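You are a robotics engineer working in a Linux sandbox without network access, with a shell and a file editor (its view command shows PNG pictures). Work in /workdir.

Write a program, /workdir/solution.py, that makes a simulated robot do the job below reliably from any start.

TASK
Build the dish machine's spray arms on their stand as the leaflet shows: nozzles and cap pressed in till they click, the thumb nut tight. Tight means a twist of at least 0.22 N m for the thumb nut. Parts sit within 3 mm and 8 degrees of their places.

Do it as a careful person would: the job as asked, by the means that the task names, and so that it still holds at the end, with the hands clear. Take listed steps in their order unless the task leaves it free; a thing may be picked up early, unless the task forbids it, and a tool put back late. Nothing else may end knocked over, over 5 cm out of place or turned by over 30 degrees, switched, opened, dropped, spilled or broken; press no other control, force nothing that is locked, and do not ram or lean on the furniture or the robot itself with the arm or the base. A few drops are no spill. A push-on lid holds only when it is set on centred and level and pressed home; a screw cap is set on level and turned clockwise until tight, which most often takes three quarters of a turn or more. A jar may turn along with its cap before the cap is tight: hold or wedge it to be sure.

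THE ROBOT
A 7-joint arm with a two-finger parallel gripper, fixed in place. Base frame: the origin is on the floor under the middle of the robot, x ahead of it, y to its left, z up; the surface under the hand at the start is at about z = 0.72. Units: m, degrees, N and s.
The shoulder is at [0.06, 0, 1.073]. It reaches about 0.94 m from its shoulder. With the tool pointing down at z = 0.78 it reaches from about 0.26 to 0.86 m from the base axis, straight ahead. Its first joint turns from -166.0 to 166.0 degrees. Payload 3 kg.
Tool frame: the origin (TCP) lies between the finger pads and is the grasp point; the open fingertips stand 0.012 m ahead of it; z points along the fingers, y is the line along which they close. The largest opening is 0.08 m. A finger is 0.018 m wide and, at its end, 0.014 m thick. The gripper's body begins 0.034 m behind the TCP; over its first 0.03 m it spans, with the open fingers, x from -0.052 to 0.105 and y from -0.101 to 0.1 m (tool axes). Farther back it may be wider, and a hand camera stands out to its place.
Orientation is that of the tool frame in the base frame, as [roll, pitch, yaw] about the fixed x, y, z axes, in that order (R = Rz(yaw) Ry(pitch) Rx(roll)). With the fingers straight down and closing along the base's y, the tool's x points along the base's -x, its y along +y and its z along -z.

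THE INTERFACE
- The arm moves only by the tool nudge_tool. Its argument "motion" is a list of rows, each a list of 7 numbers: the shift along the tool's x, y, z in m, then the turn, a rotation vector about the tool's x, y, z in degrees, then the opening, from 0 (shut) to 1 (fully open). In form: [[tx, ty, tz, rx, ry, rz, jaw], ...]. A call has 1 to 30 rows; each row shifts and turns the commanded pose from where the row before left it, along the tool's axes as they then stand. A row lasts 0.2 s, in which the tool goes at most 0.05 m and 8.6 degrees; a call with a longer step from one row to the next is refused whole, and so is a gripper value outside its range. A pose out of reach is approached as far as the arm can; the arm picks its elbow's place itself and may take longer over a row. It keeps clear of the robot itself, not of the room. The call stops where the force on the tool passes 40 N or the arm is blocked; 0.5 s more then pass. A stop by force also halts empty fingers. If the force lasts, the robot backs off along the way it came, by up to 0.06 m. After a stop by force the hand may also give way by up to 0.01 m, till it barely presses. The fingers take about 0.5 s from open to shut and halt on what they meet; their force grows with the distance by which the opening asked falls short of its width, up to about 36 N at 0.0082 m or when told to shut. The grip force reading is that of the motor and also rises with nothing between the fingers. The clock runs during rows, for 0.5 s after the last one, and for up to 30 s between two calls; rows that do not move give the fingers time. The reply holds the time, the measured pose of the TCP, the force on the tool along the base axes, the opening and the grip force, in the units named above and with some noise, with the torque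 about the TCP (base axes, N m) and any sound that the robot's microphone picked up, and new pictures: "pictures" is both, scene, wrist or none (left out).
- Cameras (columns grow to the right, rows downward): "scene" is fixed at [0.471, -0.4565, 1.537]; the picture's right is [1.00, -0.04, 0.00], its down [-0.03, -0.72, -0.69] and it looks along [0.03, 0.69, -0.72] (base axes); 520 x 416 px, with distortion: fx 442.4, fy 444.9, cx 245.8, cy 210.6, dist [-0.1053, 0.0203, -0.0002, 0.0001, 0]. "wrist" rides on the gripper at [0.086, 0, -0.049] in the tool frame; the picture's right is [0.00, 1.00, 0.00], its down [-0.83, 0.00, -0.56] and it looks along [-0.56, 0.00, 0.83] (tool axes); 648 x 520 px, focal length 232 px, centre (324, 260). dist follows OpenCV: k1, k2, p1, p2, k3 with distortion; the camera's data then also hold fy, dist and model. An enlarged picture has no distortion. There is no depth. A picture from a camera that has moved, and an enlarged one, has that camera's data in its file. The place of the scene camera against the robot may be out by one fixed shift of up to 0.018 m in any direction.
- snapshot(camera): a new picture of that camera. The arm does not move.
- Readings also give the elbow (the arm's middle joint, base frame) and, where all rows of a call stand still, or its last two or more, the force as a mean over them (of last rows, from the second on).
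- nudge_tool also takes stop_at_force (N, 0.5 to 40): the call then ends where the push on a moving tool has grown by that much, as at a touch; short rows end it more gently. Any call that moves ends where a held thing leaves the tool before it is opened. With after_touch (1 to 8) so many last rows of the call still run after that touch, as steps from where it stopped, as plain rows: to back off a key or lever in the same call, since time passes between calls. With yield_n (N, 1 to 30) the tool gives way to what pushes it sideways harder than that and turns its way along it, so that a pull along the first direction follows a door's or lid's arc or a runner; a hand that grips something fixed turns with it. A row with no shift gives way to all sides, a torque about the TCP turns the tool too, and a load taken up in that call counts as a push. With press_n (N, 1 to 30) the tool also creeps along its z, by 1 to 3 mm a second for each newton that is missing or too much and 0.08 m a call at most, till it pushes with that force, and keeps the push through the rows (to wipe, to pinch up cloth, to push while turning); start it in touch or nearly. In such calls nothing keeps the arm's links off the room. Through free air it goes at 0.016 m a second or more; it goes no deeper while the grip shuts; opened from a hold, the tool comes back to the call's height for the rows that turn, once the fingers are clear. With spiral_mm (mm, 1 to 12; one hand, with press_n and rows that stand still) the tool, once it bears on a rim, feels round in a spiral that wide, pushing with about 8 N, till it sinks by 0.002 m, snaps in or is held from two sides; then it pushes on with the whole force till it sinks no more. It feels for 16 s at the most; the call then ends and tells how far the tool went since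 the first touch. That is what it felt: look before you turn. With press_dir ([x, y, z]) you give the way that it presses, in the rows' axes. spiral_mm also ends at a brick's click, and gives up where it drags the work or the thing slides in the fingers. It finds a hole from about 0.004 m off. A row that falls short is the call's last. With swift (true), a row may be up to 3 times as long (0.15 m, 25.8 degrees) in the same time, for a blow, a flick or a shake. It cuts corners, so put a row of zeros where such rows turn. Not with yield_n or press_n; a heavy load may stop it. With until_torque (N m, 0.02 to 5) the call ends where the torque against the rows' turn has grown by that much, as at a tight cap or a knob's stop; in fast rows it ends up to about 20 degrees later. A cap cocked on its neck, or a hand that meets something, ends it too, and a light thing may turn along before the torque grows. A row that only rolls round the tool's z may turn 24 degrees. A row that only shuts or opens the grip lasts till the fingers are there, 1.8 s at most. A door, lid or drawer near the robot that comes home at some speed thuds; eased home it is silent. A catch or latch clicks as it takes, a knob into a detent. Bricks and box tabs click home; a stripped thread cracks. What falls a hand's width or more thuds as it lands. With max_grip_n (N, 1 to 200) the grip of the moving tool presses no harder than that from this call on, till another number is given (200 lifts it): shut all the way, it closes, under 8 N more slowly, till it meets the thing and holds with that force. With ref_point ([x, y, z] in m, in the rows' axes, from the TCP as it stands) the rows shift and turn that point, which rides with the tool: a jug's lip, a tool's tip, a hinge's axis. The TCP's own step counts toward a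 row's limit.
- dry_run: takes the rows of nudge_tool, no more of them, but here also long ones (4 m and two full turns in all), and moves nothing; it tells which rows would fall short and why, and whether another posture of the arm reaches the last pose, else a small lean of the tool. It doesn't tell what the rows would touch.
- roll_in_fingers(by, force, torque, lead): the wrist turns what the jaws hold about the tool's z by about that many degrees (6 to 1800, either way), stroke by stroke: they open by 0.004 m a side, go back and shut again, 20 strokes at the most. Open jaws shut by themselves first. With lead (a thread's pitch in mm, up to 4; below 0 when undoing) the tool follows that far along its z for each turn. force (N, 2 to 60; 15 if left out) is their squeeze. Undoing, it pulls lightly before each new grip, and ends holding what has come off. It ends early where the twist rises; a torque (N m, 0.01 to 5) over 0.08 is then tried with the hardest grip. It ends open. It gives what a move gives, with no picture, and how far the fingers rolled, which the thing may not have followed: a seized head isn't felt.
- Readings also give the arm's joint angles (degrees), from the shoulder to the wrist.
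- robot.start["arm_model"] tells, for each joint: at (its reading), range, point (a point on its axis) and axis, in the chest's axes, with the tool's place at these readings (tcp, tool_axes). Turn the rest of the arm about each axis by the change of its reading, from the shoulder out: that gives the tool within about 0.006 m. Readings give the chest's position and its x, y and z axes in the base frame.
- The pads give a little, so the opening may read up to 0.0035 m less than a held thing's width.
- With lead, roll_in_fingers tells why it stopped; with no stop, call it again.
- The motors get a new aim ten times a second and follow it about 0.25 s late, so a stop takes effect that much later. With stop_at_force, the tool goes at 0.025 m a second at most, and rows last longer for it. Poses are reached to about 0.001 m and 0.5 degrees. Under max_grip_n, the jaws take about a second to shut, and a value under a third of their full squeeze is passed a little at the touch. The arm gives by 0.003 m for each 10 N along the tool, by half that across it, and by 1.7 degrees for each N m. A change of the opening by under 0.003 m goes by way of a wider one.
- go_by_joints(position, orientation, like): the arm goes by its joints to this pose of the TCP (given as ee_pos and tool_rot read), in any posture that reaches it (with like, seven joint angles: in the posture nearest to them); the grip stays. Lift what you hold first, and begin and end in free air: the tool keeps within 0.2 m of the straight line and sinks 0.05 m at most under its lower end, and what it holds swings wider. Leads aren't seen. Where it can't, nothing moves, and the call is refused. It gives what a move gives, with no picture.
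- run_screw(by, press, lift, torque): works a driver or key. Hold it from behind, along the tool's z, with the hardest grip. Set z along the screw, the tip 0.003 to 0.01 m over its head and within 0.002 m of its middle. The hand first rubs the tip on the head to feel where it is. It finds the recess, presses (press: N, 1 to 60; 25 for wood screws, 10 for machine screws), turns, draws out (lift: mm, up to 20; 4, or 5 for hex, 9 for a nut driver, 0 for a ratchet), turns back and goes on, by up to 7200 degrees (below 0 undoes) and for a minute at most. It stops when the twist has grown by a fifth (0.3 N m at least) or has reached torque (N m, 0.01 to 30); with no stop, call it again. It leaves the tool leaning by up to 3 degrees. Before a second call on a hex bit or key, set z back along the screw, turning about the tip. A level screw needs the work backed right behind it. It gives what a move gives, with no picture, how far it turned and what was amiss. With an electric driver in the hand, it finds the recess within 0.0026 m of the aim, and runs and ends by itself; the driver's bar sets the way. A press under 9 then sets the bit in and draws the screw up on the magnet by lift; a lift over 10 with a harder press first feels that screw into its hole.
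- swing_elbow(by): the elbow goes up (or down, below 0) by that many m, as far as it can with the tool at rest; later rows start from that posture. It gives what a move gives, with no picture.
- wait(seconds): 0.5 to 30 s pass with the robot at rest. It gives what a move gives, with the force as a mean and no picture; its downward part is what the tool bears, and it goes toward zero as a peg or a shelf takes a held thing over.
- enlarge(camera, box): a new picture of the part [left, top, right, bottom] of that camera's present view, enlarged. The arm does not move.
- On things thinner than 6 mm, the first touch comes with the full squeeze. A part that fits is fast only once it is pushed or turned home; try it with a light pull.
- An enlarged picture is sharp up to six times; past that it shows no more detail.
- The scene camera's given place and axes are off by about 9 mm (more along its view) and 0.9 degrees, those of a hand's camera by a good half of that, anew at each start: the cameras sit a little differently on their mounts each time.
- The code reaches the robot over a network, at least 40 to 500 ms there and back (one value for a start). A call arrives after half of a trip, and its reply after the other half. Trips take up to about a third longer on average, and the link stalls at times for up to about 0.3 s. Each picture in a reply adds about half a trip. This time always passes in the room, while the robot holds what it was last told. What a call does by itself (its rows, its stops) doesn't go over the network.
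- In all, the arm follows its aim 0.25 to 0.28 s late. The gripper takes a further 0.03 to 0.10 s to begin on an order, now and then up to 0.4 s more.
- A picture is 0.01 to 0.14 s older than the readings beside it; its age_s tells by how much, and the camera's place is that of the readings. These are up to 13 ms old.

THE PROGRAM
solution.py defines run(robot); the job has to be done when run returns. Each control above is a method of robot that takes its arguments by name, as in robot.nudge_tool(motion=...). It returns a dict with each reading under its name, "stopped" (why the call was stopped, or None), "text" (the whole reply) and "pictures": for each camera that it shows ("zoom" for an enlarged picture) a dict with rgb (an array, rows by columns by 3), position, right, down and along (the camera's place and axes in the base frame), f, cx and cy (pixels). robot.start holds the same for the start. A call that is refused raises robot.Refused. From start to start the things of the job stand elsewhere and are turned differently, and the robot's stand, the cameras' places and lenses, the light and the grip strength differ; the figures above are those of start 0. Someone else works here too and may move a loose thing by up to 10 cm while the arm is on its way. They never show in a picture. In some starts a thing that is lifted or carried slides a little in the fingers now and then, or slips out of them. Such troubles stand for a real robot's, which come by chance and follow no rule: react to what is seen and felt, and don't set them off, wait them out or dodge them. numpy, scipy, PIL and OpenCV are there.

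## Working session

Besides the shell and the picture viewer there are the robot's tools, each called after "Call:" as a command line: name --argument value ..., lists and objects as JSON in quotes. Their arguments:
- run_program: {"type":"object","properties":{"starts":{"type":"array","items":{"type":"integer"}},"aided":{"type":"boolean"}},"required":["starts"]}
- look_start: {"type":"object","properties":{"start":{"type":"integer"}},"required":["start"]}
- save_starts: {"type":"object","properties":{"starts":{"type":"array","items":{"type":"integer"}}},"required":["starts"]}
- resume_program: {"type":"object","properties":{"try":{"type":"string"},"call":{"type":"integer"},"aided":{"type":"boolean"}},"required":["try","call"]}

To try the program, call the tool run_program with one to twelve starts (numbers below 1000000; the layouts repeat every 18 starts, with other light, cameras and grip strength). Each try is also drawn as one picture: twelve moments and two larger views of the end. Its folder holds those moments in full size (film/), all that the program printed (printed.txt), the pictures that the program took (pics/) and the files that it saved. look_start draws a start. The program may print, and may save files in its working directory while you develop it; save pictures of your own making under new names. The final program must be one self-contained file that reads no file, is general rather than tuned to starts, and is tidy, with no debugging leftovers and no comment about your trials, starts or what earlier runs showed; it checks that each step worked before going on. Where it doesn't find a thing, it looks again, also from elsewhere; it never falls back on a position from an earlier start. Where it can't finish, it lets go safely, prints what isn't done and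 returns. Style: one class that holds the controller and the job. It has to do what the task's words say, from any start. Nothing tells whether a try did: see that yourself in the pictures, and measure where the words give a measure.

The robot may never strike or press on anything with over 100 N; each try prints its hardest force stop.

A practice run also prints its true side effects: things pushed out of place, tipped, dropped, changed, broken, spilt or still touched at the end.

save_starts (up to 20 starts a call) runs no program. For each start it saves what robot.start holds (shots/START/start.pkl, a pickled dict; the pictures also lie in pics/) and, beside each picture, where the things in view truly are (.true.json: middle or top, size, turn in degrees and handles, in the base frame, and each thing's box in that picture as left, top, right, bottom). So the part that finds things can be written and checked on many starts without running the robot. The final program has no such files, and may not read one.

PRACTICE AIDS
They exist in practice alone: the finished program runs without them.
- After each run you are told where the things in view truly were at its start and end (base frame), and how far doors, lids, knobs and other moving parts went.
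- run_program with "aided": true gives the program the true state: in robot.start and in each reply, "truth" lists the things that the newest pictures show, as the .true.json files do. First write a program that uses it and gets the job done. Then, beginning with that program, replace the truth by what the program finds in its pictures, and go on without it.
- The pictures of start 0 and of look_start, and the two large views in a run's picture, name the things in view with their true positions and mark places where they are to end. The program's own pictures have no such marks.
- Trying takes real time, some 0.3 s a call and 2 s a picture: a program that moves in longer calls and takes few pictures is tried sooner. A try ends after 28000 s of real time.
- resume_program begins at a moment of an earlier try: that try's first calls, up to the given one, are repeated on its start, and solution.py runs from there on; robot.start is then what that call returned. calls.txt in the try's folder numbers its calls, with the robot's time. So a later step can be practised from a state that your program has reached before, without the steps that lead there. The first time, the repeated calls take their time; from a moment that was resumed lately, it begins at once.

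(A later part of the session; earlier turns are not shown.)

```bash
cd /workdir && cat src/20_vision.py dev/tr.sh dev/rec.py dev/x3.py
```

```text
    # ---- Pictures and model fitting ----

    @staticmethod
    def view(picture):
        """A picture with its camera's pose, its edge tensor and its colour classes."""
        given = shift(*np.asarray(picture["position"]) * 1000)
        axes = np.array([picture["right"], picture["down"], picture["along"]]).T
        given[:3, :3] = Rotation.from_matrix(axes).as_matrix()
        rgb = np.ascontiguousarray(picture["rgb"], np.uint8)
        f, centre = picture["f"], np.array([picture["cx"], picture["cy"]]) - 0.5
        if "dist" in picture:
            lens = np.array([[f, 0, centre[0]], [0, picture["fy"], centre[1]], [0, 0, 1]])
            plain = np.array([[f, 0, centre[0]], [0, f, centre[1]], [0, 0, 1]])
            rgb = cv2.undistort(rgb, lens, np.array(picture["dist"], float), None, plain)
        level = cv2.GaussianBlur(np.log(rgb.astype(np.float32) + 40), (0, 0), 0.8)
        gx, gy = (cv2.Scharr(level, cv2.CV_32F, *d, scale=1 / 32) for d in ((1, 0), (0, 1)))
        tensor = np.dstack([(a * b) @ np.full(3, 1 / 3, np.float32)
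                            for a, b in ((gx, gx), (gx, gy), (gy, gy))])
        tensor = np.int16(tensor * PACKING / np.sqrt(tensor[..., :1] + tensor[..., 2:] + 1e-12))
        hue, saturation, value = cv2.split(cv2.cvtColor(rgb, cv2.COLOR_RGB2HSV))
        vivid = (saturation > 90) & (value > 45)
        classes = {RED: vivid & ((hue < 8) | (hue > 168)) & (saturation > 120),
                   YELLOW: vivid & (hue >= 11) & (hue < 38),
                   GREEN: vivid & (hue >= 45) & (hue < 88),
                   BLUE: vivid & (hue >= 98) & (hue < 130) & (saturation > 150),
                   BROWN: (saturation > 55) & (value > 45) & (hue < 15)}
        colours = np.uint8(np.select(list(classes.values()), list(classes), PLAIN))
        return Record(rgb=rgb, f=f, centre=centre, given=given, tensor=tensor, colours=colours, maps={},
                      pose=given, size=np.array(rgb.shape[1::-1]), free=np.ones(rgb.shape[:2], bool))

    def picture(self, point=None, radius=None):
        """A picture of the hand camera, enlarged to a radius around a point if these are given."""
        if radius is None:
            view = self.view(self.robot.snapshot(camera="wrist")["pictures"]["wrist"])
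        else:
            self.lens.pose = self.tool @ self.mount @ self.camera_fix
            pixel, depth = self.project(self.lens, point)
            size = self.lens.size
            half = size * np.clip(self.lens.f * radius / depth / size[1], 1 / 12, 0.48)
            pixel = np.clip(pixel, half, size - half)
            box = np.r_[pixel - half, pixel + half].round(1).tolist()
            view = self.view(self.robot.enlarge(camera="wrist", box=box)["pictures"]["zoom"])
        view.given[:3, 3] = (self.tool @ self.mount)[:3, 3]
        view.pose = view.given @ self.camera_fix
        free = np.ones(view.free.shape, np.uint8)
        finger = (FINGER + (0, self.width / 2, 0)) * (1.1, 1, 1.1)
        for part in (finger, finger * (1, -1, 1), block((-18, 18), (-101, 101), (-60, -33), 200)):
            pixels = self.project(view, apply(self.tool, part))[0]
            cv2.fillConvexPoly(free, cv2.convexHull(np.int32(np.clip(pixels, -2e4, 2e4))), 0)
        view.free = free > 0
        return view

    def look(self, point, radius, away, side=None, floor=0):
        """Takes the camera to a distance from a point, if wished on one side (a heading) of it."""
        stances = grid(np.arange(0, 360, 15), [-30, -15, 0, 15, 30])
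        sight = shift(*turn("y", -20)[:3, 2] * -away - CAMERA)
        poses = np.array([shift(*point) @ pointing(*stance) @ sight for stance in stances])
        poses[:, 2, 3] = np.maximum(poses[:, 2, 3], floor)
        joints, cost = self.postures(poses)
        cost += self.seconds(self.joints, joints) + (stances[:, 1] / 15) ** 2
        if side is not None:
            cost += abs((stances[:, 0] - side + 180) % 360 - 180) / 8
        free = (k for k in np.argsort(cost) if cost[k] < np.inf and self.clearance(joints[k], 80, 25) >= 25)
        any(self.travel(poses[k], joints[k]) for k in islice(free, 3))
        return self.picture(point, radius)

    def hidden(self, points, eye, part):
        """Which of the points lie behind other things than a part, as seen from an eye."""
        steps = np.arange(2, min(norm(eye - points[0]), 250), 3)
        probes = points[:, None] + unit(eye - points)[:, None] * steps[:, None]
        return (self.gaps(probes.reshape(-1, 3), 1, ignore=(part,)).reshape(len(points), -1) < 0.1).any(1)

    def unhidden(self, view, thing, model):
        """A view less the spots where other things hide the edges of this one's model."""
        points, pixels, _, depths = self.edges(model, thing.pose, view)
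        free, seen = np.uint8(view.free), np.flatnonzero(self.lookup(view.free, pixels))
        for k in seen[self.hidden(points[seen], view.pose[:3, 3], thing)] if len(seen) else ():
            cv2.circle(free, tuple(map(int, pixels[k])), int(1 + 1.8 * view.f / depths[k]), 0, -1)
        return Record(**{**vars(view), "free": free > 0})

    @staticmethod
    def project(view, points):
        """Pixels and depths of points."""
        local = (points - view.pose[:3, 3]) @ view.pose[:3, :3]
        depth = np.maximum(local[..., 2:], 1)
        return view.centre + view.f * local[..., :2] / depth, depth[..., 0]

    @staticmethod
    def ground(view, pixels, height):
        """The points at a height that pixels show."""
        rays = np.insert((pixels - view.centre) / view.f, 2, 1, -1) @ view.pose[:3, :3].T
        return view.pose[:3, 3] + rays * (height - view.pose[2, 3]) / np.minimum(rays[..., 2:], -0.05)

    def sharpest(self, views, point, count):
        """The views that show a point in the finest detail, each from a place of its own."""
        def detail(view):
            pixels, depth = self.project(view, point + grid([-10, 10], [-10, 10], [0]))
            return view.f / depth[0] * self.lookup(view.free, pixels).mean() ** 2

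        kept = []
        for view in sorted(filter(detail, views), key=detail, reverse=True):
            if all(norm(view.pose[:3, 3] - other.pose[:3, 3]) > 10 for other in kept):
                kept.append(view)
        return kept[:2] + [view for view in kept[2:count] if detail(view) > 0.5 * detail(kept[0])]

    def coverage(self, model, pose, views):
        """The share of a model that lies within at least one of the views."""
        points = apply(pose, model.points)
        return np.any([self.lookup(view.free, self.project(view, points)[0]) for view in views], 0).mean()

    @staticmethod
    def lookup(image, pixels):
        """An image's values at pixels, zero outside it."""
        u, v = np.moveaxis(np.rint(pixels).astype(int), -1, 0)
        inside = (u > 1) & (v > 1) & (u < image.shape[1] - 2) & (v < image.shape[0] - 2)
        return image[v * inside, u * inside] * inside

    @staticmethod
    def strength(tensor, nx, ny):
        """How surely an edge with this normal is there, from 0 to 1, by a packed edge tensor."""
        packed = np.moveaxis(tensor, -1, 0).astype(np.float32, order="C") / PACKING
        xx, xy, yy = packed * (packed[0] + packed[2])
        across = np.maximum(xx * nx * nx + 2 * xy * nx * ny + yy * ny * ny, 0)
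        excess = np.maximum(np.sqrt(across) - 1.5 * np.sqrt(np.maximum(xx + yy - across, 0)) - 0.002, 0)
        return excess / (excess + 0.012)

    @staticmethod
    def visible(model, eye, fineness):
        """Which of a model's edge samples show from a point in its frame."""
        away = eye - model.middle
        key = (*np.rint(unit(away) * fineness).astype(int), int(fineness * model.size / norm(away) / 2))
        if key not in model.outlines:
            rays = unit(eye - model.points)
            left, right = (model.left * rays).sum(1) > 0, (model.right * rays).sum(1) > 0
            index = np.flatnonzero((left ^ right) | (model.sharp & left & right))
            starts = model.points[index] + 0.15 * (model.left[index] + model.right[index])
            steps = np.geomspace(0.8, 0.6 * model.size, 14)
            probes = starts[:, None] + rays[index, None] * steps[:, None]
            gaps = distance(model.solids, probes.reshape(-1, 3)).reshape(len(index), -1)
            model.outlines[key] = index[gaps.min(1) > -0.1]
        return model.outlines[key]

    def edges(self, model, pose, view, most=600):
        """A model's visible edge samples: points, their pixels, normals in the picture, depths."""
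        eye = view.pose[:3, 3] - pose[:3, 3]
        spin = heading(eye @ pose[:3, :3])
        pose = pose @ turn("z", spin - spin % model.period if model.period else spin)
        index = self.visible(model, eye @ pose[:3, :3], 40 if most > 100 else 8)
        if len(index) > most:
            index = index[np.linspace(0, len(index) - 1, most).astype(int)]
        points = apply(pose, model.points[index])
        pixels, depth = self.project(view, points)
        ahead = self.project(view, points + 0.1 * model.tangents[index] @ pose[:3, :3].T)[0]
        return points, pixels, unit(ahead - pixels)[:, ::-1] * (1, -1), depth

    def match(self, model, pose, view, reach):
        """For each edge sample in sight, the best edge of the picture within reach (mm) of it."""
        points, pixels, normals, depth = self.edges(model, pose, view)
        seen = self.lookup(view.free, pixels)
        if seen.sum() < 8:
            return None
        points, pixels, normals, depth = points[seen], pixels[seen], normals[seen], depth[seen]
        scale = view.f / depth
        span = np.maximum(reach * scale, 1.3)
        half = int(min(span.max(), 60)) + 2
        steps = np.arange(-half, half + 1)
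        spots = (pixels[:, None] + normals[:, None] * steps[:, None]).astype(np.float32)
        tensor = cv2.remap(view.tensor, spots, None, cv2.INTER_LINEAR)
        s = self.strength(tensor, normals[:, :1], normals[:, 1:])
        before, here, after = s[:, :-2], s[:, 1:-1], s[:, 2:]
        offset = steps[1:-1] + np.clip((after - before) / (4 * here - 2 * (before + after) + 1e-6), -0.5, 0.5)
        worth = here * (here >= before) * (here > after) * np.exp(-(offset / span[:, None]) ** 2)
        best = np.arange(len(points)), worth.argmax(1)
        slope = np.c_[normals, -(normals * (pixels - view.centre)).sum(1) / view.f] @ view.pose[:3, :3].T
        return Record(points=points, slope=slope, gap=offset[best] / scale, worth=worth[best],
                      scale=scale, span=span / scale)

    def fit(self, model, pose, views, reaches=REACHES, prior=None):
        """Moves a model onto the pictures' edges; returns its score and pose.

        prior is (pose, axes, spreads): how far, in these axes, it may shift and turn from that pose.
        """
        home, axes, spreads = prior or (pose, np.eye(3), (6, 6, 6, 20, 20, 20))
        spring = np.kron(np.eye(2), axes.T) / np.array(spreads, float)[:, None]
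        for reach in reaches:
            found = [m for m in (self.match(model, pose, view, reach) for view in views) if m]
            if not found:
                return 0.0, pose
            points, slope, gap, worth, scale, span = (
                np.concatenate([vars(m)[name] for m in found]) for name in vars(found[0]))
            middle = apply(pose, model.middle)
            rows = np.c_[slope, np.radians(np.cross(points - middle, slope))]
            drift = np.r_[middle - apply(home, model.middle), to_vector(pose @ inv(home))[3:]]
            step = np.zeros(6)
            for _ in range(4):
                weight = worth / (1 + ((gap - rows @ step) / (0.4 * span)) ** 2) / (0.1 + 2 / scale ** 2)
                step = np.linalg.solve(rows.T * weight @ rows + spring.T @ spring,
                                       rows.T * weight @ gap - spring.T @ spring @ drift)
            pose = shift(*middle) @ to_pose(step) @ shift(*-middle) @ pose
        return self.score(model, pose, views), pose

    def score(self, model, pose, views):
        """How well the pictures bear a model out at a pose, by edges and colour, from 0 to 1."""
        total = count = 0
        for view in views:
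            found = self.match(model, pose, view, 0.5)
            if found:
                pixels = self.project(view, apply(pose, model.body))[0]
                seen = self.lookup(view.free, pixels)
                share = np.mean(self.lookup(view.colours, pixels[seen]) == model.colour) if seen.any() else 1
                total += found.worth.sum() * min(1, share / (0.6 if model.colour == PLAIN else 0.25))
                count += len(found.worth)
        return total / max(count, 40)

    def edge_images(self, view):
        """How surely an edge is at each pixel, for eight directions."""
        return [np.uint8(self.strength(view.tensor, *np.float32((np.cos(a), np.sin(a)))) * 255)
                for a in np.arange(8) * np.pi / 8]

    def edge_maps(self, view, radius):
        """The strongest edges within radius pixels of each pixel; the maps last used are kept."""
        entry = next((e for e in self.maps if e.tensor is view.tensor and e.radius == radius), None)
        if not entry:
            disc = cv2.getStructuringElement(cv2.MORPH_ELLIPSE, (2 * radius + 1,) * 2)
            entry = Record(tensor=view.tensor, radius=radius, maps=np.array(
                [cv2.GaussianBlur(cv2.dilate(m, disc), (0, 0), radius / 2 + 1e-3) for m in self.edge_images(view)]))
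        self.maps = [entry] + [e for e in self.maps if e is not entry][:11]
        return entry.maps

    def scan(self, model, pose, offsets, views, tolerance):
        """The edge score of a model at a pose shifted by each of the offsets."""
        total, count = np.zeros(len(offsets)), np.zeros(len(offsets))
        middle = offsets.mean(0)
        pose, offsets = shift(*middle) @ pose, offsets - middle
        for view in views:
            points, _, normals, depth = self.edges(model, pose, view, 64)
            maps = self.edge_maps(view, int(np.ceil(1.5 ** np.rint(
                np.log(tolerance * view.f / max(depth.mean(), 60)) / np.log(1.5)) - 0.6)))
            way = np.rint(np.arctan2(normals[:, 1], normals[:, 0]) * 8 / np.pi).astype(int) % 8
            a = np.float32((points - view.pose[:3, 3]) @ view.pose[:3, :3]).T[:, None, :]
            b = np.float32(offsets @ view.pose[:3, :3]).T[:, :, None]
            zoom = np.float32(view.f) / np.maximum(a[2] + b[2], 1)
            u, v = (((a[i] + b[i]) * zoom + np.float32(view.centre[i] + 0.5)).astype(np.int32) for i in (0, 1))
            inside = (u >= 0) & (v >= 0) & (u < view.size[0]) & (v < view.size[1])
            flat = (v * int(view.size[0]) + u) * inside
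            inside &= view.free.ravel()[flat]
            total += (maps.ravel()[flat + way * view.free.size] * inside).sum(1)
            count += inside.sum(1)
        return total / 255 / np.maximum(count, 55)

#!/bin/bash
# tr.sh dir from to [pattern]: compact trace between calls
awk -v a=$2 -v b=$3 '/^[0-9]/{n=$1} n>=a&&n<=b' runs/$1/trace.txt | grep -v " None enlar\| None snaps" | grep -E "${4:-.}" | sed 's/ q\[[^]]*\]//; s/ Mz[-0-9.]*//; s/^\([0-9]*\) [0-9]*\/[0-9]* /\1 /; s/\[ */[/g; s/ *\]/]/g; s/ nudge//' | tr -s ' '
import pickle, time
np.set_printoptions(precision=1, suppress=True, linewidth=220)
class Rec:
    def __init__(s, robot):
        s._r = robot; s.start = robot.start; s.Refused = robot.Refused; s._t = time.time(); s._n = 0
        s._f = open('calls.pkl', 'wb'); pickle.dump(('start', {}, robot.start), s._f); s._l = open('trace.txt', 'w')
    def __getattr__(s, name):
        def call(**k):
            import sys
            f = sys._getframe(1); who = []
            while f and len(who) < 2 and f.f_code.co_name not in ('run', 'do'):
                if f.f_code.co_name not in who + ['move', 'send', 'swing', 'picture', '<genexpr>', '<listcomp>', 'build']: who.append(f.f_code.co_name)
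                f = f.f_back
            try: r = getattr(s._r, name)(**k)
            except s.Refused as e:
                pickle.dump((name, k, str(e)), s._f); print('REFUSED', name, k, e, file=s._l, flush=True); raise
            pickle.dump((name, k, r), s._f); s._f.flush(); s._n += 1
            line = '%d %4.0f/%.0f %6s %s %s' % (s._n, time.time() - s._t, time.process_time(), r.get('time_s'), name[:5], '<'.join(who))
            if 'ee_pos' in r:
                line += ' p%s r%s F%s Mz%.2f w%.1f q%s' % (np.array(r['ee_pos']) * 1000, np.array(r['tool_rot']), np.array(r['ft_force']), r['wrist_torque'][2], r['width'] * 1000, np.rint(r['joint angles']).astype(int))
                if 'like' in k and abs(np.array(k['like']) - r['joint angles']).max() > 12: line += ' LIKE%s' % np.rint(k['like']).astype(int)
                for key in ('heard', 'stopped'):
                    if r.get(key): line += ' %s:%s' % (key.upper(), str(r[key])[:70])
            print(' '.join(line.split()), file=s._l, flush=True)
            return r
        return call

class Dbg(SprayArmBuilder):
    """logs decisions, saves overlays and state for resuming"""
    def log(s, *a): print('   #', *a, file=s.robot._l, flush=True)
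    def shot(s, tag, view, things):
        im = view.rgb[..., ::-1].copy()
        for t, c in zip(things, ((255, 0, 255), (0, 255, 255))):
            for p in s.edges(t.model, t.pose, view)[1]:
                if s.lookup(view.free, p) or t is s.held: cv2.circle(im, tuple(np.rint(np.clip(p, -1e4, 1e4) * 8).astype(int)), 8, c, -1, cv2.LINE_AA, 3)
        cv2.imwrite('o%03d_%s_%s.jpg' % (s.robot._n, tag, things[0].kind.replace(' ', '')), im)
    def refit(s, thing, views, spreads, reaches=REACHES, detail=None):
        before = thing.pose; r = super().refit(thing, views, spreads, reaches, detail); m = thing.model.middle
        import sys; who = sys._getframe(1).f_code.co_name
        s.log('refit', who, thing.kind, '%.2f' % thing.score, 'at', apply(thing.pose, m), 'd', apply(thing.pose, m) - apply(before, m), to_vector(thing.pose @ inv(before))[3:], 'tilt %.0f' % angle(thing.pose[:3, 2], UP))
        if len(views) == 1: s.shot(who, s.unhidden(views[0], thing, thing.model), [thing])
        return r
    def measure_held(s, view):
        before = s.in_hand; r = super().measure_held(view); m = s.held.model.middle
        s.log('held', s.held.kind, '%.2f' % s.held.score, 'd', apply(s.in_hand, m) - apply(before, m), to_vector(s.in_hand @ inv(before))[3:]); s.shot('held', view, [s.held]); return r
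    def plan(s, step, parts, aside=False):
        t = time.process_time(); p = super().plan(step, parts, aside)
        s.log('plan ASIDE' if aside else 'plan', step.kind, '%.1fs' % (time.process_time() - t), *(('cost %.1f grip %.1f risk %.1f open %.0f tilt %.0f lift' % (p.cost, p.grip.cost, p.onward.risk, p.opening - p.grip.width, angle(-p.pose[:3, 2], UP)), round(getattr(p.onward, 'lift', -1), 1), p.pose[:3, 3]) if p else ('NONE',))); return p
    def lose(s, part): s.log('LOSE', part.kind, part.pose[:3, 3]); super().lose(part)
    def add(s, kind, pose, score=1.0):
        import sys
        if sys._getframe(1).f_code.co_name != 'hardship': s.log('add', kind, '%.2f' % score, apply(pose, SHAPES[kind].middle), 'tilt %.0f' % angle(pose[:3, 2], UP))
        return super().add(kind, pose, score)
    def insert(s, step, plan, feel):
        s.log('aim', plan.pose[:3, 3], 'lift %.1f' % plan.lift); r = super().insert(step, plan, feel)
        s.log('insert', step.kind, 'OK' if r else 'FAILED', s.clicked, s.tool[:3, 3] - plan.pose[:3, 3], s.force); return r
    def snug(s):
        r = super().snug(); s.log('snug %.3f' % r); return r
    def calibrate(s, *a):
        r = super().calibrate(*a); s.log('calibrate', 'OK' if r else 'FAILED', (to_vector(s.camera_fix) * (1, 1, 1, 10, 10, 10))); return r
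    def find_work(s): s.log('FIND WORK'); super().find_work()
    def set_down(s, plan=None): s.log('SET DOWN', bool(plan)); super().set_down(plan)
    def press_home(s, step, part): s.log('PRESS HOME'); super().press_home(step, part)
    def seated(s, part, seat):
        r = super().seated(part, seat)
        if not r: s.log('NOT SEATED', part.kind)
        return r
    def travel(s, goal, joints):
        r = super().travel(goal, joints)
        if not r: s.log('TRAVEL FAILED', goal[:3, 3])
        return r
    def do(s, step):
        k = [x is step for x in LEAFLET].index(True); s.log('STEP', k, step.kind, 'call', s.robot._n)
        pickle.dump(dict(fix=s.camera_fix, lookouts=s.lookouts, things=[(t.kind, t.pose, t.fitted) for t in s.things], call=s.robot._n, opening=s.opening), open('state%02d.pkl' % k, 'wb'))
        super().do(step)

def resumed(robot, d, k):
    """a builder in the state saved before step k of try d"""
    start = pickle.load(open('/workdir/runs/%s/calls.pkl' % d, 'rb'))[2]
    r = Rec(robot); r.start = start; r._f.seek(0); pickle.dump(('start', {}, start), r._f); r._f.truncate()
    b = Dbg(r); st = pickle.load(open('/workdir/runs/%s/state%02d.pkl' % (d, k), 'rb')); r._n = st['call']
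    b.camera_fix, b.lookouts, b.opening = st['fix'], st['lookouts'], st['opening']; b.last_seen = b.lookouts.mean(0)
    b.things = [Record(kind=kind, model=SHAPES[kind], pose=pose, score=1, fitted=f) for kind, pose, f in st['things']]
    b.note(r.wait(seconds=0.5)); return b
def run(robot):
    import traceback
    robot=Rec(robot); b=Dbg(robot)
    try:
        b.run(); b.log('END', sum(t.fitted for t in b.things), 'fitted', __import__('resource').getrusage(0).ru_maxrss // 1024, 'MB')
    except Exception: print('# CRASH', traceback.format_exc(),file=robot._l,flush=True); raise
```

```bash
cd /workdir && bash dev/tr.sh runs/022_start48 24 66 | cut -c1-220; ls runs/022_start48 | head -40
```

```text
calls.pkl
calls.txt
film
film.png
o036_examine_thrustring.jpg
o046_search_cap.jpg
o046_search_spacer.jpg
o049_examine_thrustring.jpg
o064_search_spacer.jpg
o074_search_cap.jpg
o074_search_washnozzle.jpg
o183_search_rinsenozzle.jpg
o183_search_washnozzle.jpg
o193_search_rinsenozzle.jpg
o193_search_washnozzle.jpg
o203_search_cornernozzle.jpg
o203_search_rinsenozzle.jpg
o203_search_washnozzle.jpg
o206_examine_thrustring.jpg
o216_search_rinsenozzle.jpg
o216_search_washnozzle.jpg
pics
printed.txt
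solution.py
state00.pkl
trace.txtawk: fatal: cannot open file `runs/runs/022_start48/trace.txt' for reading: No such file or directory
```

```bash
cd /workdir && bash dev/tr.sh 022_start48 30 110 | grep -v "look<\|nozzle" | cut -c1-200; echo; bash dev/tr.sh 022_start48 110 220 '#' | grep -v "nozzle"| cut -c1-200
```

```text
31 36.6 go_by travel<look p[431.4 -452.9 873.1] r[-179.9 -0.1 105.1] F[0.9 0.2 -0.6] w80.0
32 37.8 travel<look p[431.4 -452.6 872.7] r[-179.9 -0.1 105.] F[-0.1 0.1 -0.9] w80.0
 # calibrate OK [-4.6 3.2 -17.3 0.7 0.7 -1.4]
 # add mat 1.00 [451.9 188.3 724.] tilt 0
 # add wash arm 1.00 [314.2 -147.5 730.3] tilt 3
 # add rinse arm 1.00 [427.7 335.6 732.7] tilt 3
 # refit survey leaflet 0.34 at [745.1 -178.4 853.9] d [1.9 -3.5 0.] [-0. -0. 0.] tilt 0
 # refit survey stand 0.42 at [498.3 -171.6 787.2] d [-2.6 -4.2 0.] [-0. -0. -0.8] tilt 0
 # refit survey mat 0.54 at [451.8 188.1 724.] d [-0.1 -0.2 -0.] [0. -0. 0.6] tilt 0
 # refit survey wash arm 0.74 at [314. -147.6 730.4] d [-0.2 -0.1 0.1] [0. 0.8 0.] tilt 2
 # refit survey rinse arm 0.68 at [427.7 335.4 732.7] d [0. -0.2 -0.1] [-1.4 0.5 -0.] tilt 4
 # add spacer 0.80 [580.7 74. 737.1] tilt 13
 # add cap 0.77 [494.5 135. 736.5] tilt 0
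 # add thrust ring 0.75 [602.3 268.4 731.2] tilt 17
 # add hub 0.68 [559.3 152.3 762.5] tilt 0
 # add thumb nut 0.66 [333.6 145.1 736.] tilt 0
 # add collar 0.54 [264.6 137.4 725.] tilt 0
 # STEP 0 thrust ring call 33
 # plan thrust ring 11.6s cost 15.6 grip 0.0 risk 14.3 open 14 tilt 17 lift 71.5 [604.9 268.6 739.3]
34 71.5 go_by travel<approach p[605.5 272.4 939.1] r[-175.4 -16.6 168.4] F[0.1 -0.3 -1.5] w80.0
35 74.3 travel<approach p[605.8 271.9 788.6] r[-175.4 -16.6 168.4] F[-0.2 0.4 0.5] w80.0
 # refit examine thrust ring 0.15 at [624.6 238.3 741.6] d [0. 0. 0.] [0. 0. 0.] tilt 90
 # LOSE thrust ring [628.5 235.2 741.6]
37 76.5 go_by travel<look p[599.2 243. 991.2] r[179.8 0.2 164.8] F[0.9 -0.3 -0.1] w80.0
38 77.7 travel<look p[599.2 243.1 990.7] r[179.9 0.1 164.8] F[0.3 0.3 -0.7] w80.0
42 80.8 go_by travel<look p[613.5 208.8 990.5] r[179.8 0. -120.2] F[-0.4 0.5 -1.] w80.0
43 82.0 travel<look p[613.5 208.9 990.5] r[179.8 0. -120.3] F[-0.5 0.2 -0.6] w80.0
 # refit search spacer 0.78 at [580.9 73.6 737.] d [0.2 -0.4 -0.1] [-0.8 0.9 0.3] tilt 13
 # refit search cap 0.78 at [494.6 134.4 736.6] d [0.1 -0.5 0.1] [2. -0.5 1.5] tilt 2
 # refit search hub 0.55 at [559.7 152. 762.9] d [0.4 -0.4 0.4] [0. 0.1 -0.2] tilt 0
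 # add thrust ring 0.71 [646.2 221.7 725.] tilt 0
 # plan thrust ring 12.2s cost 14.9 grip 0.0 risk 14.3 open 14 tilt 0 lift 71.5 [646.2 221.7 733.5]
47 101.1 go_by travel<approach p[646.5 222.3 783.5] r[180. -0.1 -87.] F[0.1 -0.4 0.6] w80.0
48 102.3 travel<approach p[646.3 222.3 783.5] r[-179.9 -0.1 -87.1] F[0.2 -0.4 0.6] w80.0
 # refit examine thrust ring 0.82 at [646.3 222.3 725.] d [-0. 0.1 0.] [0. -0. -0.7] tilt 0
 # plan thrust ring 10.6s cost 14.5 grip 0.0 risk 14.3 open 14 tilt 0 lift 71.5 [646.3 222.3 733.5]
50 114.7 fetch p[645.9 222.1 761.4] r[-179.9 0. -94.6] F[0.4 0.1 -0.1] w58.2
51 116.6 lower<fetch p[646.4 222.5 733.3] r[-179.9 0. -94.5] F[0.4 0.3 0.] w58.2
52 118.1 fetch p[646.3 222.4 733.2] r[-179.9 0. -94.5] F[1. -0.8 -0.2] w42.4
53 119.3 fetch p[646.1 222.2 758.] r[-179.9 -0.1 -94.5] F[0.6 -0.2 0.] w42.4
54 121.6 travel<line_up p[646.1 223.2 867.1] r[-179.9 -0.4 -94.6] F[0.2 0.6 -0.3] w0.0 HEARD:thud STOPPED:stopped in row 3: the held thing left the tool; the commanded pose is
 # TRAVEL FAILED [498.4 -171.6 897.9]
 # LOSE thrust ring [646.1 223. 853.9]
55 124.9 go_by travel<look p[616.8 230.6 990.6] r[179.9 0. 164.9] F[-0.2 1. -0.9] w0.0
56 126.1 travel<look p[616.7 230.9 990.6] r[-180. 0. 165.] F[-0.5 0. -0.7] w0.0
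60 129.2 go_by travel<look p[631.2 196.4 990.7] r[179.8 0. -119.7] F[-0.1 0.4 -0.6] w0.0
61 130.4 travel<look p[631.2 196.4 990.8] r[179.8 0. -119.8] F[-0.3 -0.8 0.2] w0.0
 # refit search spacer 0.77 at [581. 73.4 737.] d [0. -0.1 -0.] [-0.2 0.2 -0.2] tilt 12
 # refit search hub 0.54 at [559.7 151.9 762.9] d [-0. -0.1 0.4] [0.1 -0. -0.6] tilt 0
 # add thrust ring 0.70 [551.8 -35.3 756.6] tilt 90
 # plan thrust ring 0.1s NONE
 # LOSE thrust ring [546.8 -35.2 756.6]
65 143.9 go_by travel<look p[525.4 -13.5 990.4] r[179.9 0.2 134.9] F[-0.3 0. 0.2] w0.0
66 145.1 travel<look p[525.5 -13.6 990.4] r[179.9 0.1 135.] F[-0.1 -1. 0.2] w0.0
70 148.3 go_by travel<look p[520.9 -49.9 990.7] r[179.9 -0.1 -149.9] F[0.3 -0.4 -0.7] w0.0
71 149.5 travel<look p[520.9 -50. 990.7] r[179.9 -0.1 -150.] F[0.3 0.9 0.1] w0.0
 # refit search spacer 0.77 at [580.6 74.1 737.2] d [-0.4 0.6 0.2] [1.8 -0.7 0.5] tilt 14
 # refit search cap 0.79 at [494.4 135.3 736.6] d [-0.2 0.8 0.1] [0.4 -0.3 -0.3] tilt 0
 # refit search hub 0.68 at [559.4 152.5 762.4] d [-0.3 0.6 -0.1] [-0.5 0.6 0.1] tilt 1
 # add thrust ring 0.79 [603.9 -766. 741.6] tilt 90
 # plan thrust ring 0.0s NONE
 # LOSE thrust ring [608.8 -765.1 741.6]
75 162.6 go_by travel<look p[608.8 -603.5 939.1] r[-179.8 29.8 90.2] F[-0.9 -0.2 -0.1] w0.0
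76 163.8 travel<look p[608.9 -603.6 939.5] r[-179.8 29.9 90.3] F[-0.1 0.5 0.7] w0.0
80 166.8 go_by travel<look p[538.5 -694.8 973.3] r[-179.9 14.8 135.1] F[-0.4 -0.7 -0.2] w0.0
81 168.0 travel<look p[538.7 -694.7 973.8] r[-179.9 14.9 135.1] F[0.1 0.4 -0.5] w0.0
 # add thrust ring 0.79 [163.1 -992.3 741.6] tilt 90
 # plan thrust ring 0.1s NONE
 # LOSE thrust ring [159.3 -989. 741.6]
85 177.5 go_by travel<look p[240.2 -849.4 938.9] r[179.8 29.9 59.9] F[-0.7 0. 0.] w0.0
86 178.7 travel<look p[240.2 -849.4 938.9] r[179.8 29.9 60.] F[-0.1 0.6 -0.2] w0.0
90 182.3 go_by travel<look p[78.5 -849. 939.5] r[-179.9 30.2 120.1] F[0. -0.7 -0.7] w0.0
91 183.5 travel<look p[78.6 -849. 939.3] r[-179.9 30.1 120.1] F[0.5 -0.1 0.6] w0.0
 # add thrust ring 0.41 [22.3 -784. 741.6] tilt 90
 # plan thrust ring 0.1s NONE
 # LOSE thrust ring [22.9 -789. 741.6]
95 189.9 go_by travel<look p[37.6 -763.1 991.7] r[179.9 -0.1 60.] F[0.4 -0.5 -0.1] w0.0
96 191.0 travel<look p[38.1 -762.5 990.1] r[180. 0. 60.] F[-0.5 0.7 -0.7] w0.0
100 194.1 go_by travel<look p[1.3 -767.7 990.7] r[179.9 0. 134.9] F[0.3 0.2 -0.2] w0.0
101 195.3 travel<look p[1.4 -767.7 990.8] r[179.8 0. 134.9] F[-0.7 -0.2 0.2] w0.0
 # add thrust ring 0.73 [601.8 -742.1 741.9] tilt 84
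 # plan thrust ring 0.0s NONE
 # LOSE thrust ring [601.7 -737.1 741.4]
105 205.7 go_by travel<look p[576.5 -640.9 973.5] r[-179.8 14.9 105.2] F[-0.4 0.3 1.2] w0.0
106 206.9 travel<look p[576.4 -641. 973.3] r[-179.8 14.9 105.2] F[0.6 0.8 0.1] w0.0
110 209.6 go_by travel<look p[515.5 -687.8 973.4] r[179.8 14.8 150.1] F[0.2 -0.3 -0.5] w0.0

 # add thrust ring 0.43 [553.3 -856.2 741.6] tilt 90
 # plan thrust ring 0.0s NONE
 # LOSE thrust ring [548.3 -856.3 741.6]
 # add thrust ring 0.78 [124.5 -1052.1 741.6] tilt 90
 # plan thrust ring 0.1s NONE
 # LOSE thrust ring [128.2 -1055.4 741.6]
 # add thrust ring 0.63 [431.9 -973.2 741.6] tilt 90
 # plan thrust ring 0.0s NONE
 # LOSE thrust ring [434.6 -969. 741.6]
 # add thrust ring 0.39 [279.3 -843.2 741.6] tilt 90
 # plan thrust ring 0.0s NONE
 # LOSE thrust ring [284.3 -843.2 741.6]
 # add thrust ring 0.40 [579.6 -735.1 741.6] tilt 90
 # plan thrust ring 0.0s NONE
 # LOSE thrust ring [579.6 -740.1 741.6]
 # add thrust ring 0.77 [154.5 -1009.1 741.6] tilt 90
 # plan thrust ring 0.0s NONE
 # LOSE thrust ring [150.8 -1005.8 741.6]
 # add thrust ring 0.42 [351.6 -529.3 756.7] tilt 90
 # plan thrust ring 0.1s NONE
 # LOSE thrust ring [351.6 -524.3 756.7]
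 # add thrust ring 0.41 [380.7 -528.2 756.9] tilt 85
 # plan thrust ring 0.1s NONE
 # LOSE thrust ring [380.7 -523.2 756.5]
 # add thrust ring 0.39 [335.8 -528.2 756.9] tilt 85
 # plan thrust ring 1.0s cost 21.7 grip 7.5 risk 12.9 open 14 tilt 56 lift 64.0 [334.7 -539.2 761.8]
 # refit examine thrust ring 0.29 at [366.2 -533.5 741.6] d [0. 0. 0.] [0. 0. 0.] tilt 90
 # LOSE thrust ring [366.6 -528.5 741.6]
 # add thrust ring 0.40 [337.6 -528.7 755.3] tilt 90
 # plan thrust ring 0.0s NONE
 # LOSE thrust ring [337.6 -523.7 755.3]
 # END 0 fitted 280 MB
```

View /workdir/runs/022_start48/film.png

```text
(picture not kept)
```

```bash
cd /workdir && bash dev/tr.sh 022_start44 366 520 '#|fetch|insert' | grep -v "refit search" | cut -c1-170 | uniq | head -70
```

```text
366 622.5 fetch p[596.7 338.9 764.5] r[-173.8 22. 14.5] F[0.2 0.3 -1.] w36.5
 # TRAVEL FAILED [458.8 5.2 898.5]
 # LOSE collar [535.5 81.9 899.]
 # add collar 0.71 [642.2 282.9 725.] tilt 0
 # plan collar 2.3s NONE
 # LOSE collar [642.2 282.9 720.]
 # add collar 0.74 [642.2 282.8 725.] tilt 0
 # plan collar 2.5s NONE
 # LOSE collar [642.2 282.8 720.]
 # add collar 0.73 [642.4 282.6 725.] tilt 0
 # plan collar 2.6s NONE
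 # LOSE collar [642.4 282.6 720.]
 # add collar 0.76 [642.3 282.6 725.] tilt 0
 # plan collar 2.1s NONE
 # LOSE collar [642.3 282.6 720.]
 # add collar 0.72 [642.3 282.8 725.] tilt 0
 # plan collar 1.6s cost 20.5 grip 11.5 risk 0.0 open 14 tilt 30 lift 0 [638.3 282.3 738.4]
 # refit examine collar 0.77 at [642. 282.3 725.] d [-0.4 -0. 0.] [-0. 0. 2.7] tilt 0
 # plan collar 1.5s cost 19.8 grip 11.5 risk 0.0 open 14 tilt 30 lift 0 [638. 281.7 738.4]
422 702.9 fetch p[637.9 280.9 765.5] r[179.9 -29.7 8.6] F[0.2 0.6 0.1] w51.2
423 704.9 lower<fetch p[638.7 281.6 738.3] r[179.9 -29.7 8.6] F[0. -0.6 -0.5] w51.2
424 706.4 fetch p[638.9 281.7 737.5] r[179.9 -29.7 8.6] F[0. -0.2 -0.4] w36.6
425 707.6 fetch p[638.3 281.4 763.7] r[179.9 -29.7 8.6] F[0.2 0.6 0.7] w36.6
 # held collar 0.77 d [0.6 -0. -0.4] [-0. -1.3 -0.]
 # refit measure_base stand 0.74 at [458.6 4.7 787.2] d [0.5 -0.5 0.] [0. -0. -0.] tilt 0
 # aim [461.2 7.3 831.5] lift 0.0
431 716.8 insert<put p[461.3 7.6 875.] r[179.8 -31. -135.3] F[-0.2 -0.9 -1.9] w36.6
432 718.8 lower<insert p[461.7 7.6 846.6] r[179.8 -31. -135.4] F[0.6 0.9 -0.5] w36.6
433 719.6 go_by insert<put p[461.7 7.5 841.9] r[179.8 -31. -135.3] F[-0.2 0.6 0.2] w36.6
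434 721.4 lower<insert p[460.9 7.3 832.5] r[179.9 -31. -135.4] F[-1.4 -0.3 1.7] w36.6
 # insert collar OK False [-0.3 -0. 1.] [-1.4 -0.3 1.7]
 # refit seated collar 0.82 at [458.4 4.5 820.5] d [-0.2 -0.2 0.8] [0. -0. -0.1] tilt 0
 # STEP 14 thumb nut call 437
 # plan thumb nut 0.3s cost 0.9 grip 0.0 risk 0.0 open 14 tilt 0 lift 0 [411.9 265.9 744.]
 # refit examine thumb nut 0.77 at [411.7 265.6 736.] d [0.1 0. 0.] [0. 0. -1.6] tilt 0
 # plan thumb nut 0.2s cost 0.2 grip 0.0 risk 0.0 open 14 tilt 0 lift 0 [411.7 265.6 744.]
442 731.2 fetch p[411.7 265.7 771.9] r[-179.8 0. -118.5] F[0.2 1. 0.3] w49.2
443 733.2 lower<fetch p[411.2 266.1 743.6] r[-179.8 0. -118.5] F[-0.3 -0.4 -0.9] w49.2
444 734.7 fetch p[411.6 265.9 743.5] r[-179.8 0. -118.5] F[0. -0.6 0.5] w35.6
445 735.9 fetch p[410.5 265.9 767.9] r[-179.9 -0.1 -118.5] F[-0.5 -0.3 -0.7] w35.6
 # held thumb nut 0.71 d [0.1 -0.2 -0.] [-0.1 -0.9 -0.]
 # refit measure_base stand 0.76 at [458.4 5. 787.2] d [-0.2 0.3 0.] [0. -0. 0.] tilt 0
 # aim [458.5 5.5 848.2] lift 0.0
451 741.9 insert<put p[458.1 5. 873.9] r[-179.6 -0.9 -120.2] F[-0.7 -1.3 -0.7] w35.6
452 742.7 go_by insert<put p[458.2 5. 869.6] r[-179.5 -0.9 -120.2] F[0.2 0.5 -0.4] w35.6
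453 745.7 lower<insert p[458.1 5.1 849.2] r[-179.6 -0.9 -120.2] F[-0.2 -1. -0.3] w35.8 STOPPED:stopped in row 11: the force on the tool changed by as much as was ask
 # insert thumb nut OK False [-0.4 -0.4 1.] [-0.2 -1. -0.3]
 # refit seated thumb nut 0.82 at [458.5 4.8 841.] d [0.1 -0.2 0.3] [1.1 -0.4 0.5] tilt 1
 # snug 0.470
 # refit seated thumb nut 0.66 at [458.5 5.1 831.5] d [0.1 0.1 -0.3] [0.4 0.2 5.1] tilt 0
 # refit tighten rinse arm 0.66 at [458.4 4.9 806.7] d [0.2 -0.3 -0.] [0. 0. -2.5] tilt 0
 # STEP 15 rinse nozzle call 518
 # plan rinse nozzle 1.6s cost 1.0 grip 0.0 risk 0.0 open 14 tilt 0 lift 0 [252.9 -253.4 742.5]
```

```bash
cd /workdir && bash dev/tr.sh 022_start54 482 560 | grep -v "refit search" | cut -c1-190 | head -90
```

```text
482 718.6 press<insert p[545.3 404.6 827.] r[-179.8 -0.3 -19.1] F[-4.6 -4.3 13.7] w14.5 HEARD:snap
 # insert rinse nozzle OK True [0.1 0.1 -0.4] [-4.6 -4.3 13.7]
483 720.0 let_go<put p[544.4 403.4 826.8] r[179.9 -0.2 -19.1] F[-1.5 -0.4 2.7] w23.2
484 721.3 let_go<put p[544.2 404.5 857.] r[179.8 -0.2 -19.1] F[0.2 0.5 -0.8] w23.7
 # refit seated rinse nozzle 0.89 at [546.1 404.6 818.] d [0.1 0.4 0.2] [0.1 -0.1 0.3] tilt 0
 # STEP 18 rinse nozzle call 485
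 # plan rinse nozzle 1.2s cost 25.1 grip 24.0 risk 0.0 open 14 tilt 0 lift -1 [778. 229.1 735.]
486 723.5 travel<approach p[542.9 404.1 882.1] r[179.6 -0.3 -19.1] F[0.7 -1. -0.5] w29.9
487 726.1 go_by travel<approach p[777.7 229.1 785.] r[-179.9 0.2 -119.3] F[-0.4 0. 0.] w29.9
488 727.2 travel<approach p[777.6 229.3 785.] r[-179.8 0.1 -119.1] F[0.2 -0.3 -0.5] w29.9
 # refit examine rinse nozzle 0.79 at [777.4 227.3 728.] d [0. 0.1 0.] [0. -0. -0.3] tilt 90
 # plan rinse nozzle 0.8s cost 24.2 grip 24.0 risk 0.0 open 14 tilt 0 lift -1 [778.5 229. 735.]
490 729.6 fetch p[779.6 229.8 763.7] r[-179.9 0. -121.] F[0.7 -0.3 0.1] w29.9
491 731.5 lower<fetch p[777.8 229.1 735.3] r[-179.9 0. -121.] F[0.3 -0.8 0.4] w29.9
492 732.5 fetch p[777.7 229.2 735.3] r[-179.9 0. -121.] F[0.2 0.8 -0.4] w15.0
493 733.7 fetch p[778.3 228.6 760.4] r[-179.9 0. -121.] F[-0.5 -0.4 -1.2] w15.0
 # SET DOWN True
494 737.6 go_by travel<set_down p[210.8 611.3 878.8] r[-179.9 0.2 -120.2] F[-0.6 1.1 -0.1] w14.6
495 740.1 travel<set_down p[210. 611.3 769.1] r[-179.9 0.2 -120.2] F[-0.4 0.3 -0.5] w14.6
496 743.3 lower<set_down p[210.2 610.3 746.2] r[-179.9 0.3 -120.2] F[0.2 -0.8 4.1] w14.6
497 744.7 let_go<set_down p[211. 609.9 747.2] r[-179.9 0.2 -120.2] F[-0.2 -0.5 0.2] w24.1
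498 746.1 let_go<set_down p[210.8 610.8 786.7] r[-179.9 0.2 -120.2] F[-0.2 1.7 -0.6] w24.1
 # plan rinse nozzle 0.2s cost 26.4 grip 24.5 risk 0.7 open 14 tilt 40 lift 3.2 [213.8 617.9 744.8]
499 748.8 go_by travel<approach p[214.2 617.7 793.7] r[-180. -40.2 -120.] F[0.3 0. -2.1] w24.1
500 750.2 travel<approach p[213.6 618.3 794.7] r[179.9 -40.2 -120.] F[-0.2 -0.7 -0.3] w30.6
 # refit examine rinse nozzle 0.81 at [209.4 607.5 736.] d [0. 0. 0.] [0. -0. 0.] tilt 90
 # plan rinse nozzle 0.3s cost 25.3 grip 24.5 risk 0.7 open 14 tilt 40 lift 3.2 [214.1 615.6 744.8]
502 752.0 fetch p[214.2 616. 773.7] r[179.9 -40.2 -120.] F[0.1 -0.1 0.8] w30.6
503 753.9 lower<fetch p[214.2 614.6 744.1] r[179.9 -40.2 -120.] F[-1.2 0.1 0.4] w30.6
504 754.9 fetch p[214.3 614.6 744.2] r[179.9 -40.2 -120.] F[-0.2 -0.3 -0.1] w15.0
505 756.1 fetch p[213.4 616.6 769.6] r[179.9 -40.2 -120.] F[-0.3 -0.4 -0.1] w15.0
506 761.5 go_by travel<line_up p[400.7 266.7 933.1] r[179.7 49.7 -49.2] F[0.4 0.1 0.] w15.0
507 763.2 travel<line_up p[400.4 266. 852.5] r[179.7 49.7 -49.3] F[-0.8 0. -0.7] w15.0
 # held rinse nozzle 0.00 d [0. 0. 0.] [0. -0. -0.]
 # refit measure_base rinse arm 0.61 at [471.6 337.3 806.9] d [1.1 -1.2 -0.] [0. -0. 0.6] tilt 0
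510 764.9 travel<line_up p[402. 264.1 852.8] r[179.7 49.7 -48.8] F[0.3 0.7 0.2] w15.0
 # held rinse nozzle 0.00 d [0. 0. 0.] [0. -0. -0.]
 # refit measure_base rinse arm 0.69 at [471.5 337.4 806.9] d [-0.2 0.1 -0.] [0. -0. -0.1] tilt 0
513 766.5 travel<line_up p[402. 264.1 852.9] r[179.7 49.7 -48.8] F[-0.6 -0.3 1.] w15.0
 # held rinse nozzle 0.02 d [0. 0. 0.] [0. -0. -0.]
 # refit measure_base rinse arm 0.70 at [471.2 337.5 806.9] d [-0.2 0.1 0.] [-0. 0. -0.1] tilt 0
516 768.1 travel<line_up p[401.9 264.1 852.] r[179.7 49.7 -48.8] F[1.1 0.3 0.5] w15.0
 # held rinse nozzle 0.00 d [0. 0. 0.] [0. -0. -0.]
 # refit measure_base rinse arm 0.74 at [470.9 337.7 806.9] d [-0.3 0.2 -0.] [0. -0. -0.1] tilt 0
519 769.7 travel<line_up p[400.6 264.8 851.9] r[179.7 49.7 -48.8] F[-1.1 -0.6 0.3] w15.0
 # held rinse nozzle 0.00 d [0. 0. 0.] [0. -0. -0.]
 # refit measure_base rinse arm 0.71 at [470.9 337.5 806.9] d [0. -0.2 -0.] [0. -0. 0.1] tilt 0
522 771.3 travel<line_up p[400.8 264. 851.9] r[179.7 49.7 -48.8] F[0.2 0.2 -0.1] w15.0
 # held rinse nozzle 0.00 d [0. 0. 0.] [0. -0. -0.]
 # refit measure_base rinse arm 0.71 at [470.9 337.7 806.9] d [-0.1 0.2 -0.] [0. -0. -0.1] tilt 0
 # SET DOWN False
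525 773.1 travel<set_down p[399.8 262.9 930.8] r[179.6 49.7 -48.8] F[0. 0.3 1.4] w15.0
526 778.3 go_by travel<set_down p[214.1 616.1 769.7] r[180. -39.8 -119.8] F[0.4 -0.5 -0.4] w14.9
527 779.5 travel<set_down p[214.1 616.2 769.8] r[180. -39.8 -119.8] F[0.6 0.9 0.4] w14.9
528 782.6 lower<set_down p[213.5 614.6 745.2] r[180. -39.8 -119.8] F[0.1 -0.7 0.5] w14.9
529 784.0 let_go<set_down p[213.6 613.6 744.9] r[180. -39.8 -119.8] F[-0.3 -0.1 0.3] w23.7
530 785.4 let_go<set_down p[211.6 613.4 784.5] r[180. -39.7 -119.8] F[0. 0.2 0.7] w23.7
 # plan rinse nozzle 0.3s cost 25.4 grip 24.5 risk 0.7 open 14 tilt 40 lift 3.2 [214.1 615.6 744.8]
531 786.9 travel<approach p[211.2 614.6 792.9] r[180. -39.8 -119.8] F[0. -0.8 1.] w29.7
 # refit examine rinse nozzle 0.77 at [209. 606.7 736.] d [0. 0. 0.] [0. -0. 0.] tilt 90
 # plan rinse nozzle 0.3s cost 25.4 grip 24.5 risk 0.7 open 14 tilt 40 lift 3.2 [213.7 614.8 744.8]
533 788.8 fetch p[211.7 614.9 771.1] r[180. -39.8 -119.8] F[0.4 -0.4 0.4] w29.7
534 790.7 lower<fetch p[213. 614.3 744.7] r[180. -39.8 -119.8] F[0.9 0.7 -0.6] w29.7
535 791.7 fetch p[213. 614.4 744.7] r[180. -39.8 -119.8] F[-0.6 -0.1 -0.3] w14.2
536 792.9 fetch p[213.8 613.9 770.6] r[180. -39.8 -119.8] F[-0.7 0.1 0.1] w14.2
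537 798.4 go_by travel<line_up p[402.2 265.3 932.9] r[-179.9 50. -48.7] F[0.6 -0.6 0.3] w14.2
538 800.1 travel<line_up p[402.7 264.2 853.5] r[-179.8 50.1 -48.3] F[-0.3 0.2 0.3] w14.2
 # held rinse nozzle 0.00 d [0. 0. 0.] [-0. 0. 0.]
 # refit measure_base rinse arm 0.66 at [471.3 337.3 806.9] d [0.4 -0.3 -0.] [0. -0. 0.2] tilt 0
541 801.8 travel<line_up p[403.7 264.6 853.4] r[-179.8 50.1 -48.3] F[0.2 -0.2 0.1] w14.2
 # held rinse nozzle 0.00 d [0. 0. 0.] [-0. 0. 0.]
 # refit measure_base rinse arm 0.62 at [471.5 337.3 806.9] d [0.3 0. -0.] [0. -0. 0.] tilt 0
544 803.4 travel<line_up p[403.7 264.6 853.5] r[-179.8 50.1 -48.3] F[-0.1 0.6 0.6] w14.2
 # held rinse nozzle 0.00 d [0. 0. 0.] [-0. 0. 0.]
 # refit measure_base rinse arm 0.66 at [471.4 337.4 806.9] d [-0.2 0.1 -0.] [0. -0. -0.1] tilt 0
547 805.1 travel<line_up p[403.7 264.6 853.5] r[-179.8 50.1 -48.3] F[-0.4 0.7 0.7] w14.2
 # held rinse nozzle 0.00 d [0. 0. 0.] [-0. 0. 0.]
 # refit measure_base rinse arm 0.66 at [471.3 337.5 806.9] d [-0. 0. -0.] [0. -0. -0.] tilt 0
550 806.7 travel<line_up p[402.9 264.5 853.6] r[-179.8 50.1 -48.3] F[-0.2 -0.7 0.1] w14.2
 # held rinse nozzle 0.00 d [0. 0. 0.] [-0. 0. 0.]
 # refit measure_base rinse arm 0.68 at [471.2 337.7 806.9] d [-0.1 0.2 -0.] [0. -0. -0.1] tilt 0
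553 808.4 travel<line_up p[402.6 265.4 853.4] r[-179.8 50.1 -48.3] F[0. 0. 0.1] w14.2
 # held rinse nozzle 0.00 d [0. 0. 0.] [-0. 0. 0.]
 # refit measure_base rinse arm 0.65 at [471.4 337.5 806.9] d [0.2 -0.2 -0.] [0. -0. 0.1] tilt 0
 # SET DOWN False
556 810.1 travel<set_down p[403.1 265.5 935.1] r[-179.9 50. -48.3] F[-0.5 0. -0.2] w14.2
557 815.4 go_by travel<set_down p[213.3 614.7 769.6] r[-179.9 -40.1 -120.] F[0.5 0.3 -0.2] w14.2
558 816.5 travel<set_down p[213.5 614.9 769.9] r[-179.9 -40.1 -120.] F[0.5 1. 0.] w14.2
559 819.7 lower<set_down p[213.1 614.9 744.9] r[-179.8 -40.1 -120.] F[-0.3 -1.2 2.5] w14.2
560 821.1 let_go<set_down p[213.1 614.8 744.4] r[-179.9 -40. -120.] F[0.2 0.2 -1.1] w23.5
```

```bash
cd /workdir; cat dev/mont.py; ls runs/022_start54 | grep -E "^o(489|501|508|511|532|539)"; ls runs/022_start54/pics | tail -3
```

```text
import cv2,numpy as np,sys
def mont(files,out,cols=3,scale=1.0,label=True):
    ims=[cv2.imread(f) if isinstance(f,str) else f for f in files]
    h=max(i.shape[0] for i in ims); w=max(i.shape[1] for i in ims)
    rows=(len(ims)+cols-1)//cols
    can=np.zeros((rows*h,cols*w,3),np.uint8)
    for k,i in enumerate(ims):
        can[k//cols*h:k//cols*h+i.shape[0],k%cols*w:k%cols*w+i.shape[1]]=i
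        if label and isinstance(files[k],str): cv2.putText(can,files[k].split('/')[-1][:-4],(k%cols*w+5,k//cols*h+int(18/scale)),0,.6/scale,(0,255,255),max(1,int(1.5/scale)))
    if scale!=1: can=cv2.resize(can,None,fx=scale,fy=scale,interpolation=cv2.INTER_AREA)
    cv2.imwrite(out,can)
if __name__=='__main__':
    mont(sys.argv[3:],'/workdir/tmp/m.png',int(sys.argv[1]),float(sys.argv[2]))
o489_examine_rinsenozzle.jpg
o501_examine_rinsenozzle.jpg
o508_held_rinsenozzle.jpg
o511_held_rinsenozzle.jpg
o532_examine_rinsenozzle.jpg
o539_held_rinsenozzle.jpg
789_zoom.png
790_zoom.json
790_zoom.png
```

```bash
cd /workdir && d=runs/022_start54; python3 dev/mont.py 2 0.8 $d/o489* $d/o501* $d/o508* $d/o539*; grep -n "rinse nozzle" $d/trace.txt | grep "add\|search" | head; tail -5 $d/printed.txt | cut -c1-300
```

```text
48:   # add rinse nozzle 0.83 [473.7  31.4 732. ] tilt 0
51:   # add rinse nozzle 0.82 [524.4 119.5 732. ] tilt 0
53:   # add rinse nozzle 0.79 [693.4 -72.9 732. ] tilt 0
57:   # add rinse nozzle 0.72 [777.  227.4 728. ] tilt 90
Stopped: the rinse nozzle could not be fitted. Not done: rinse nozzle, cap.
```

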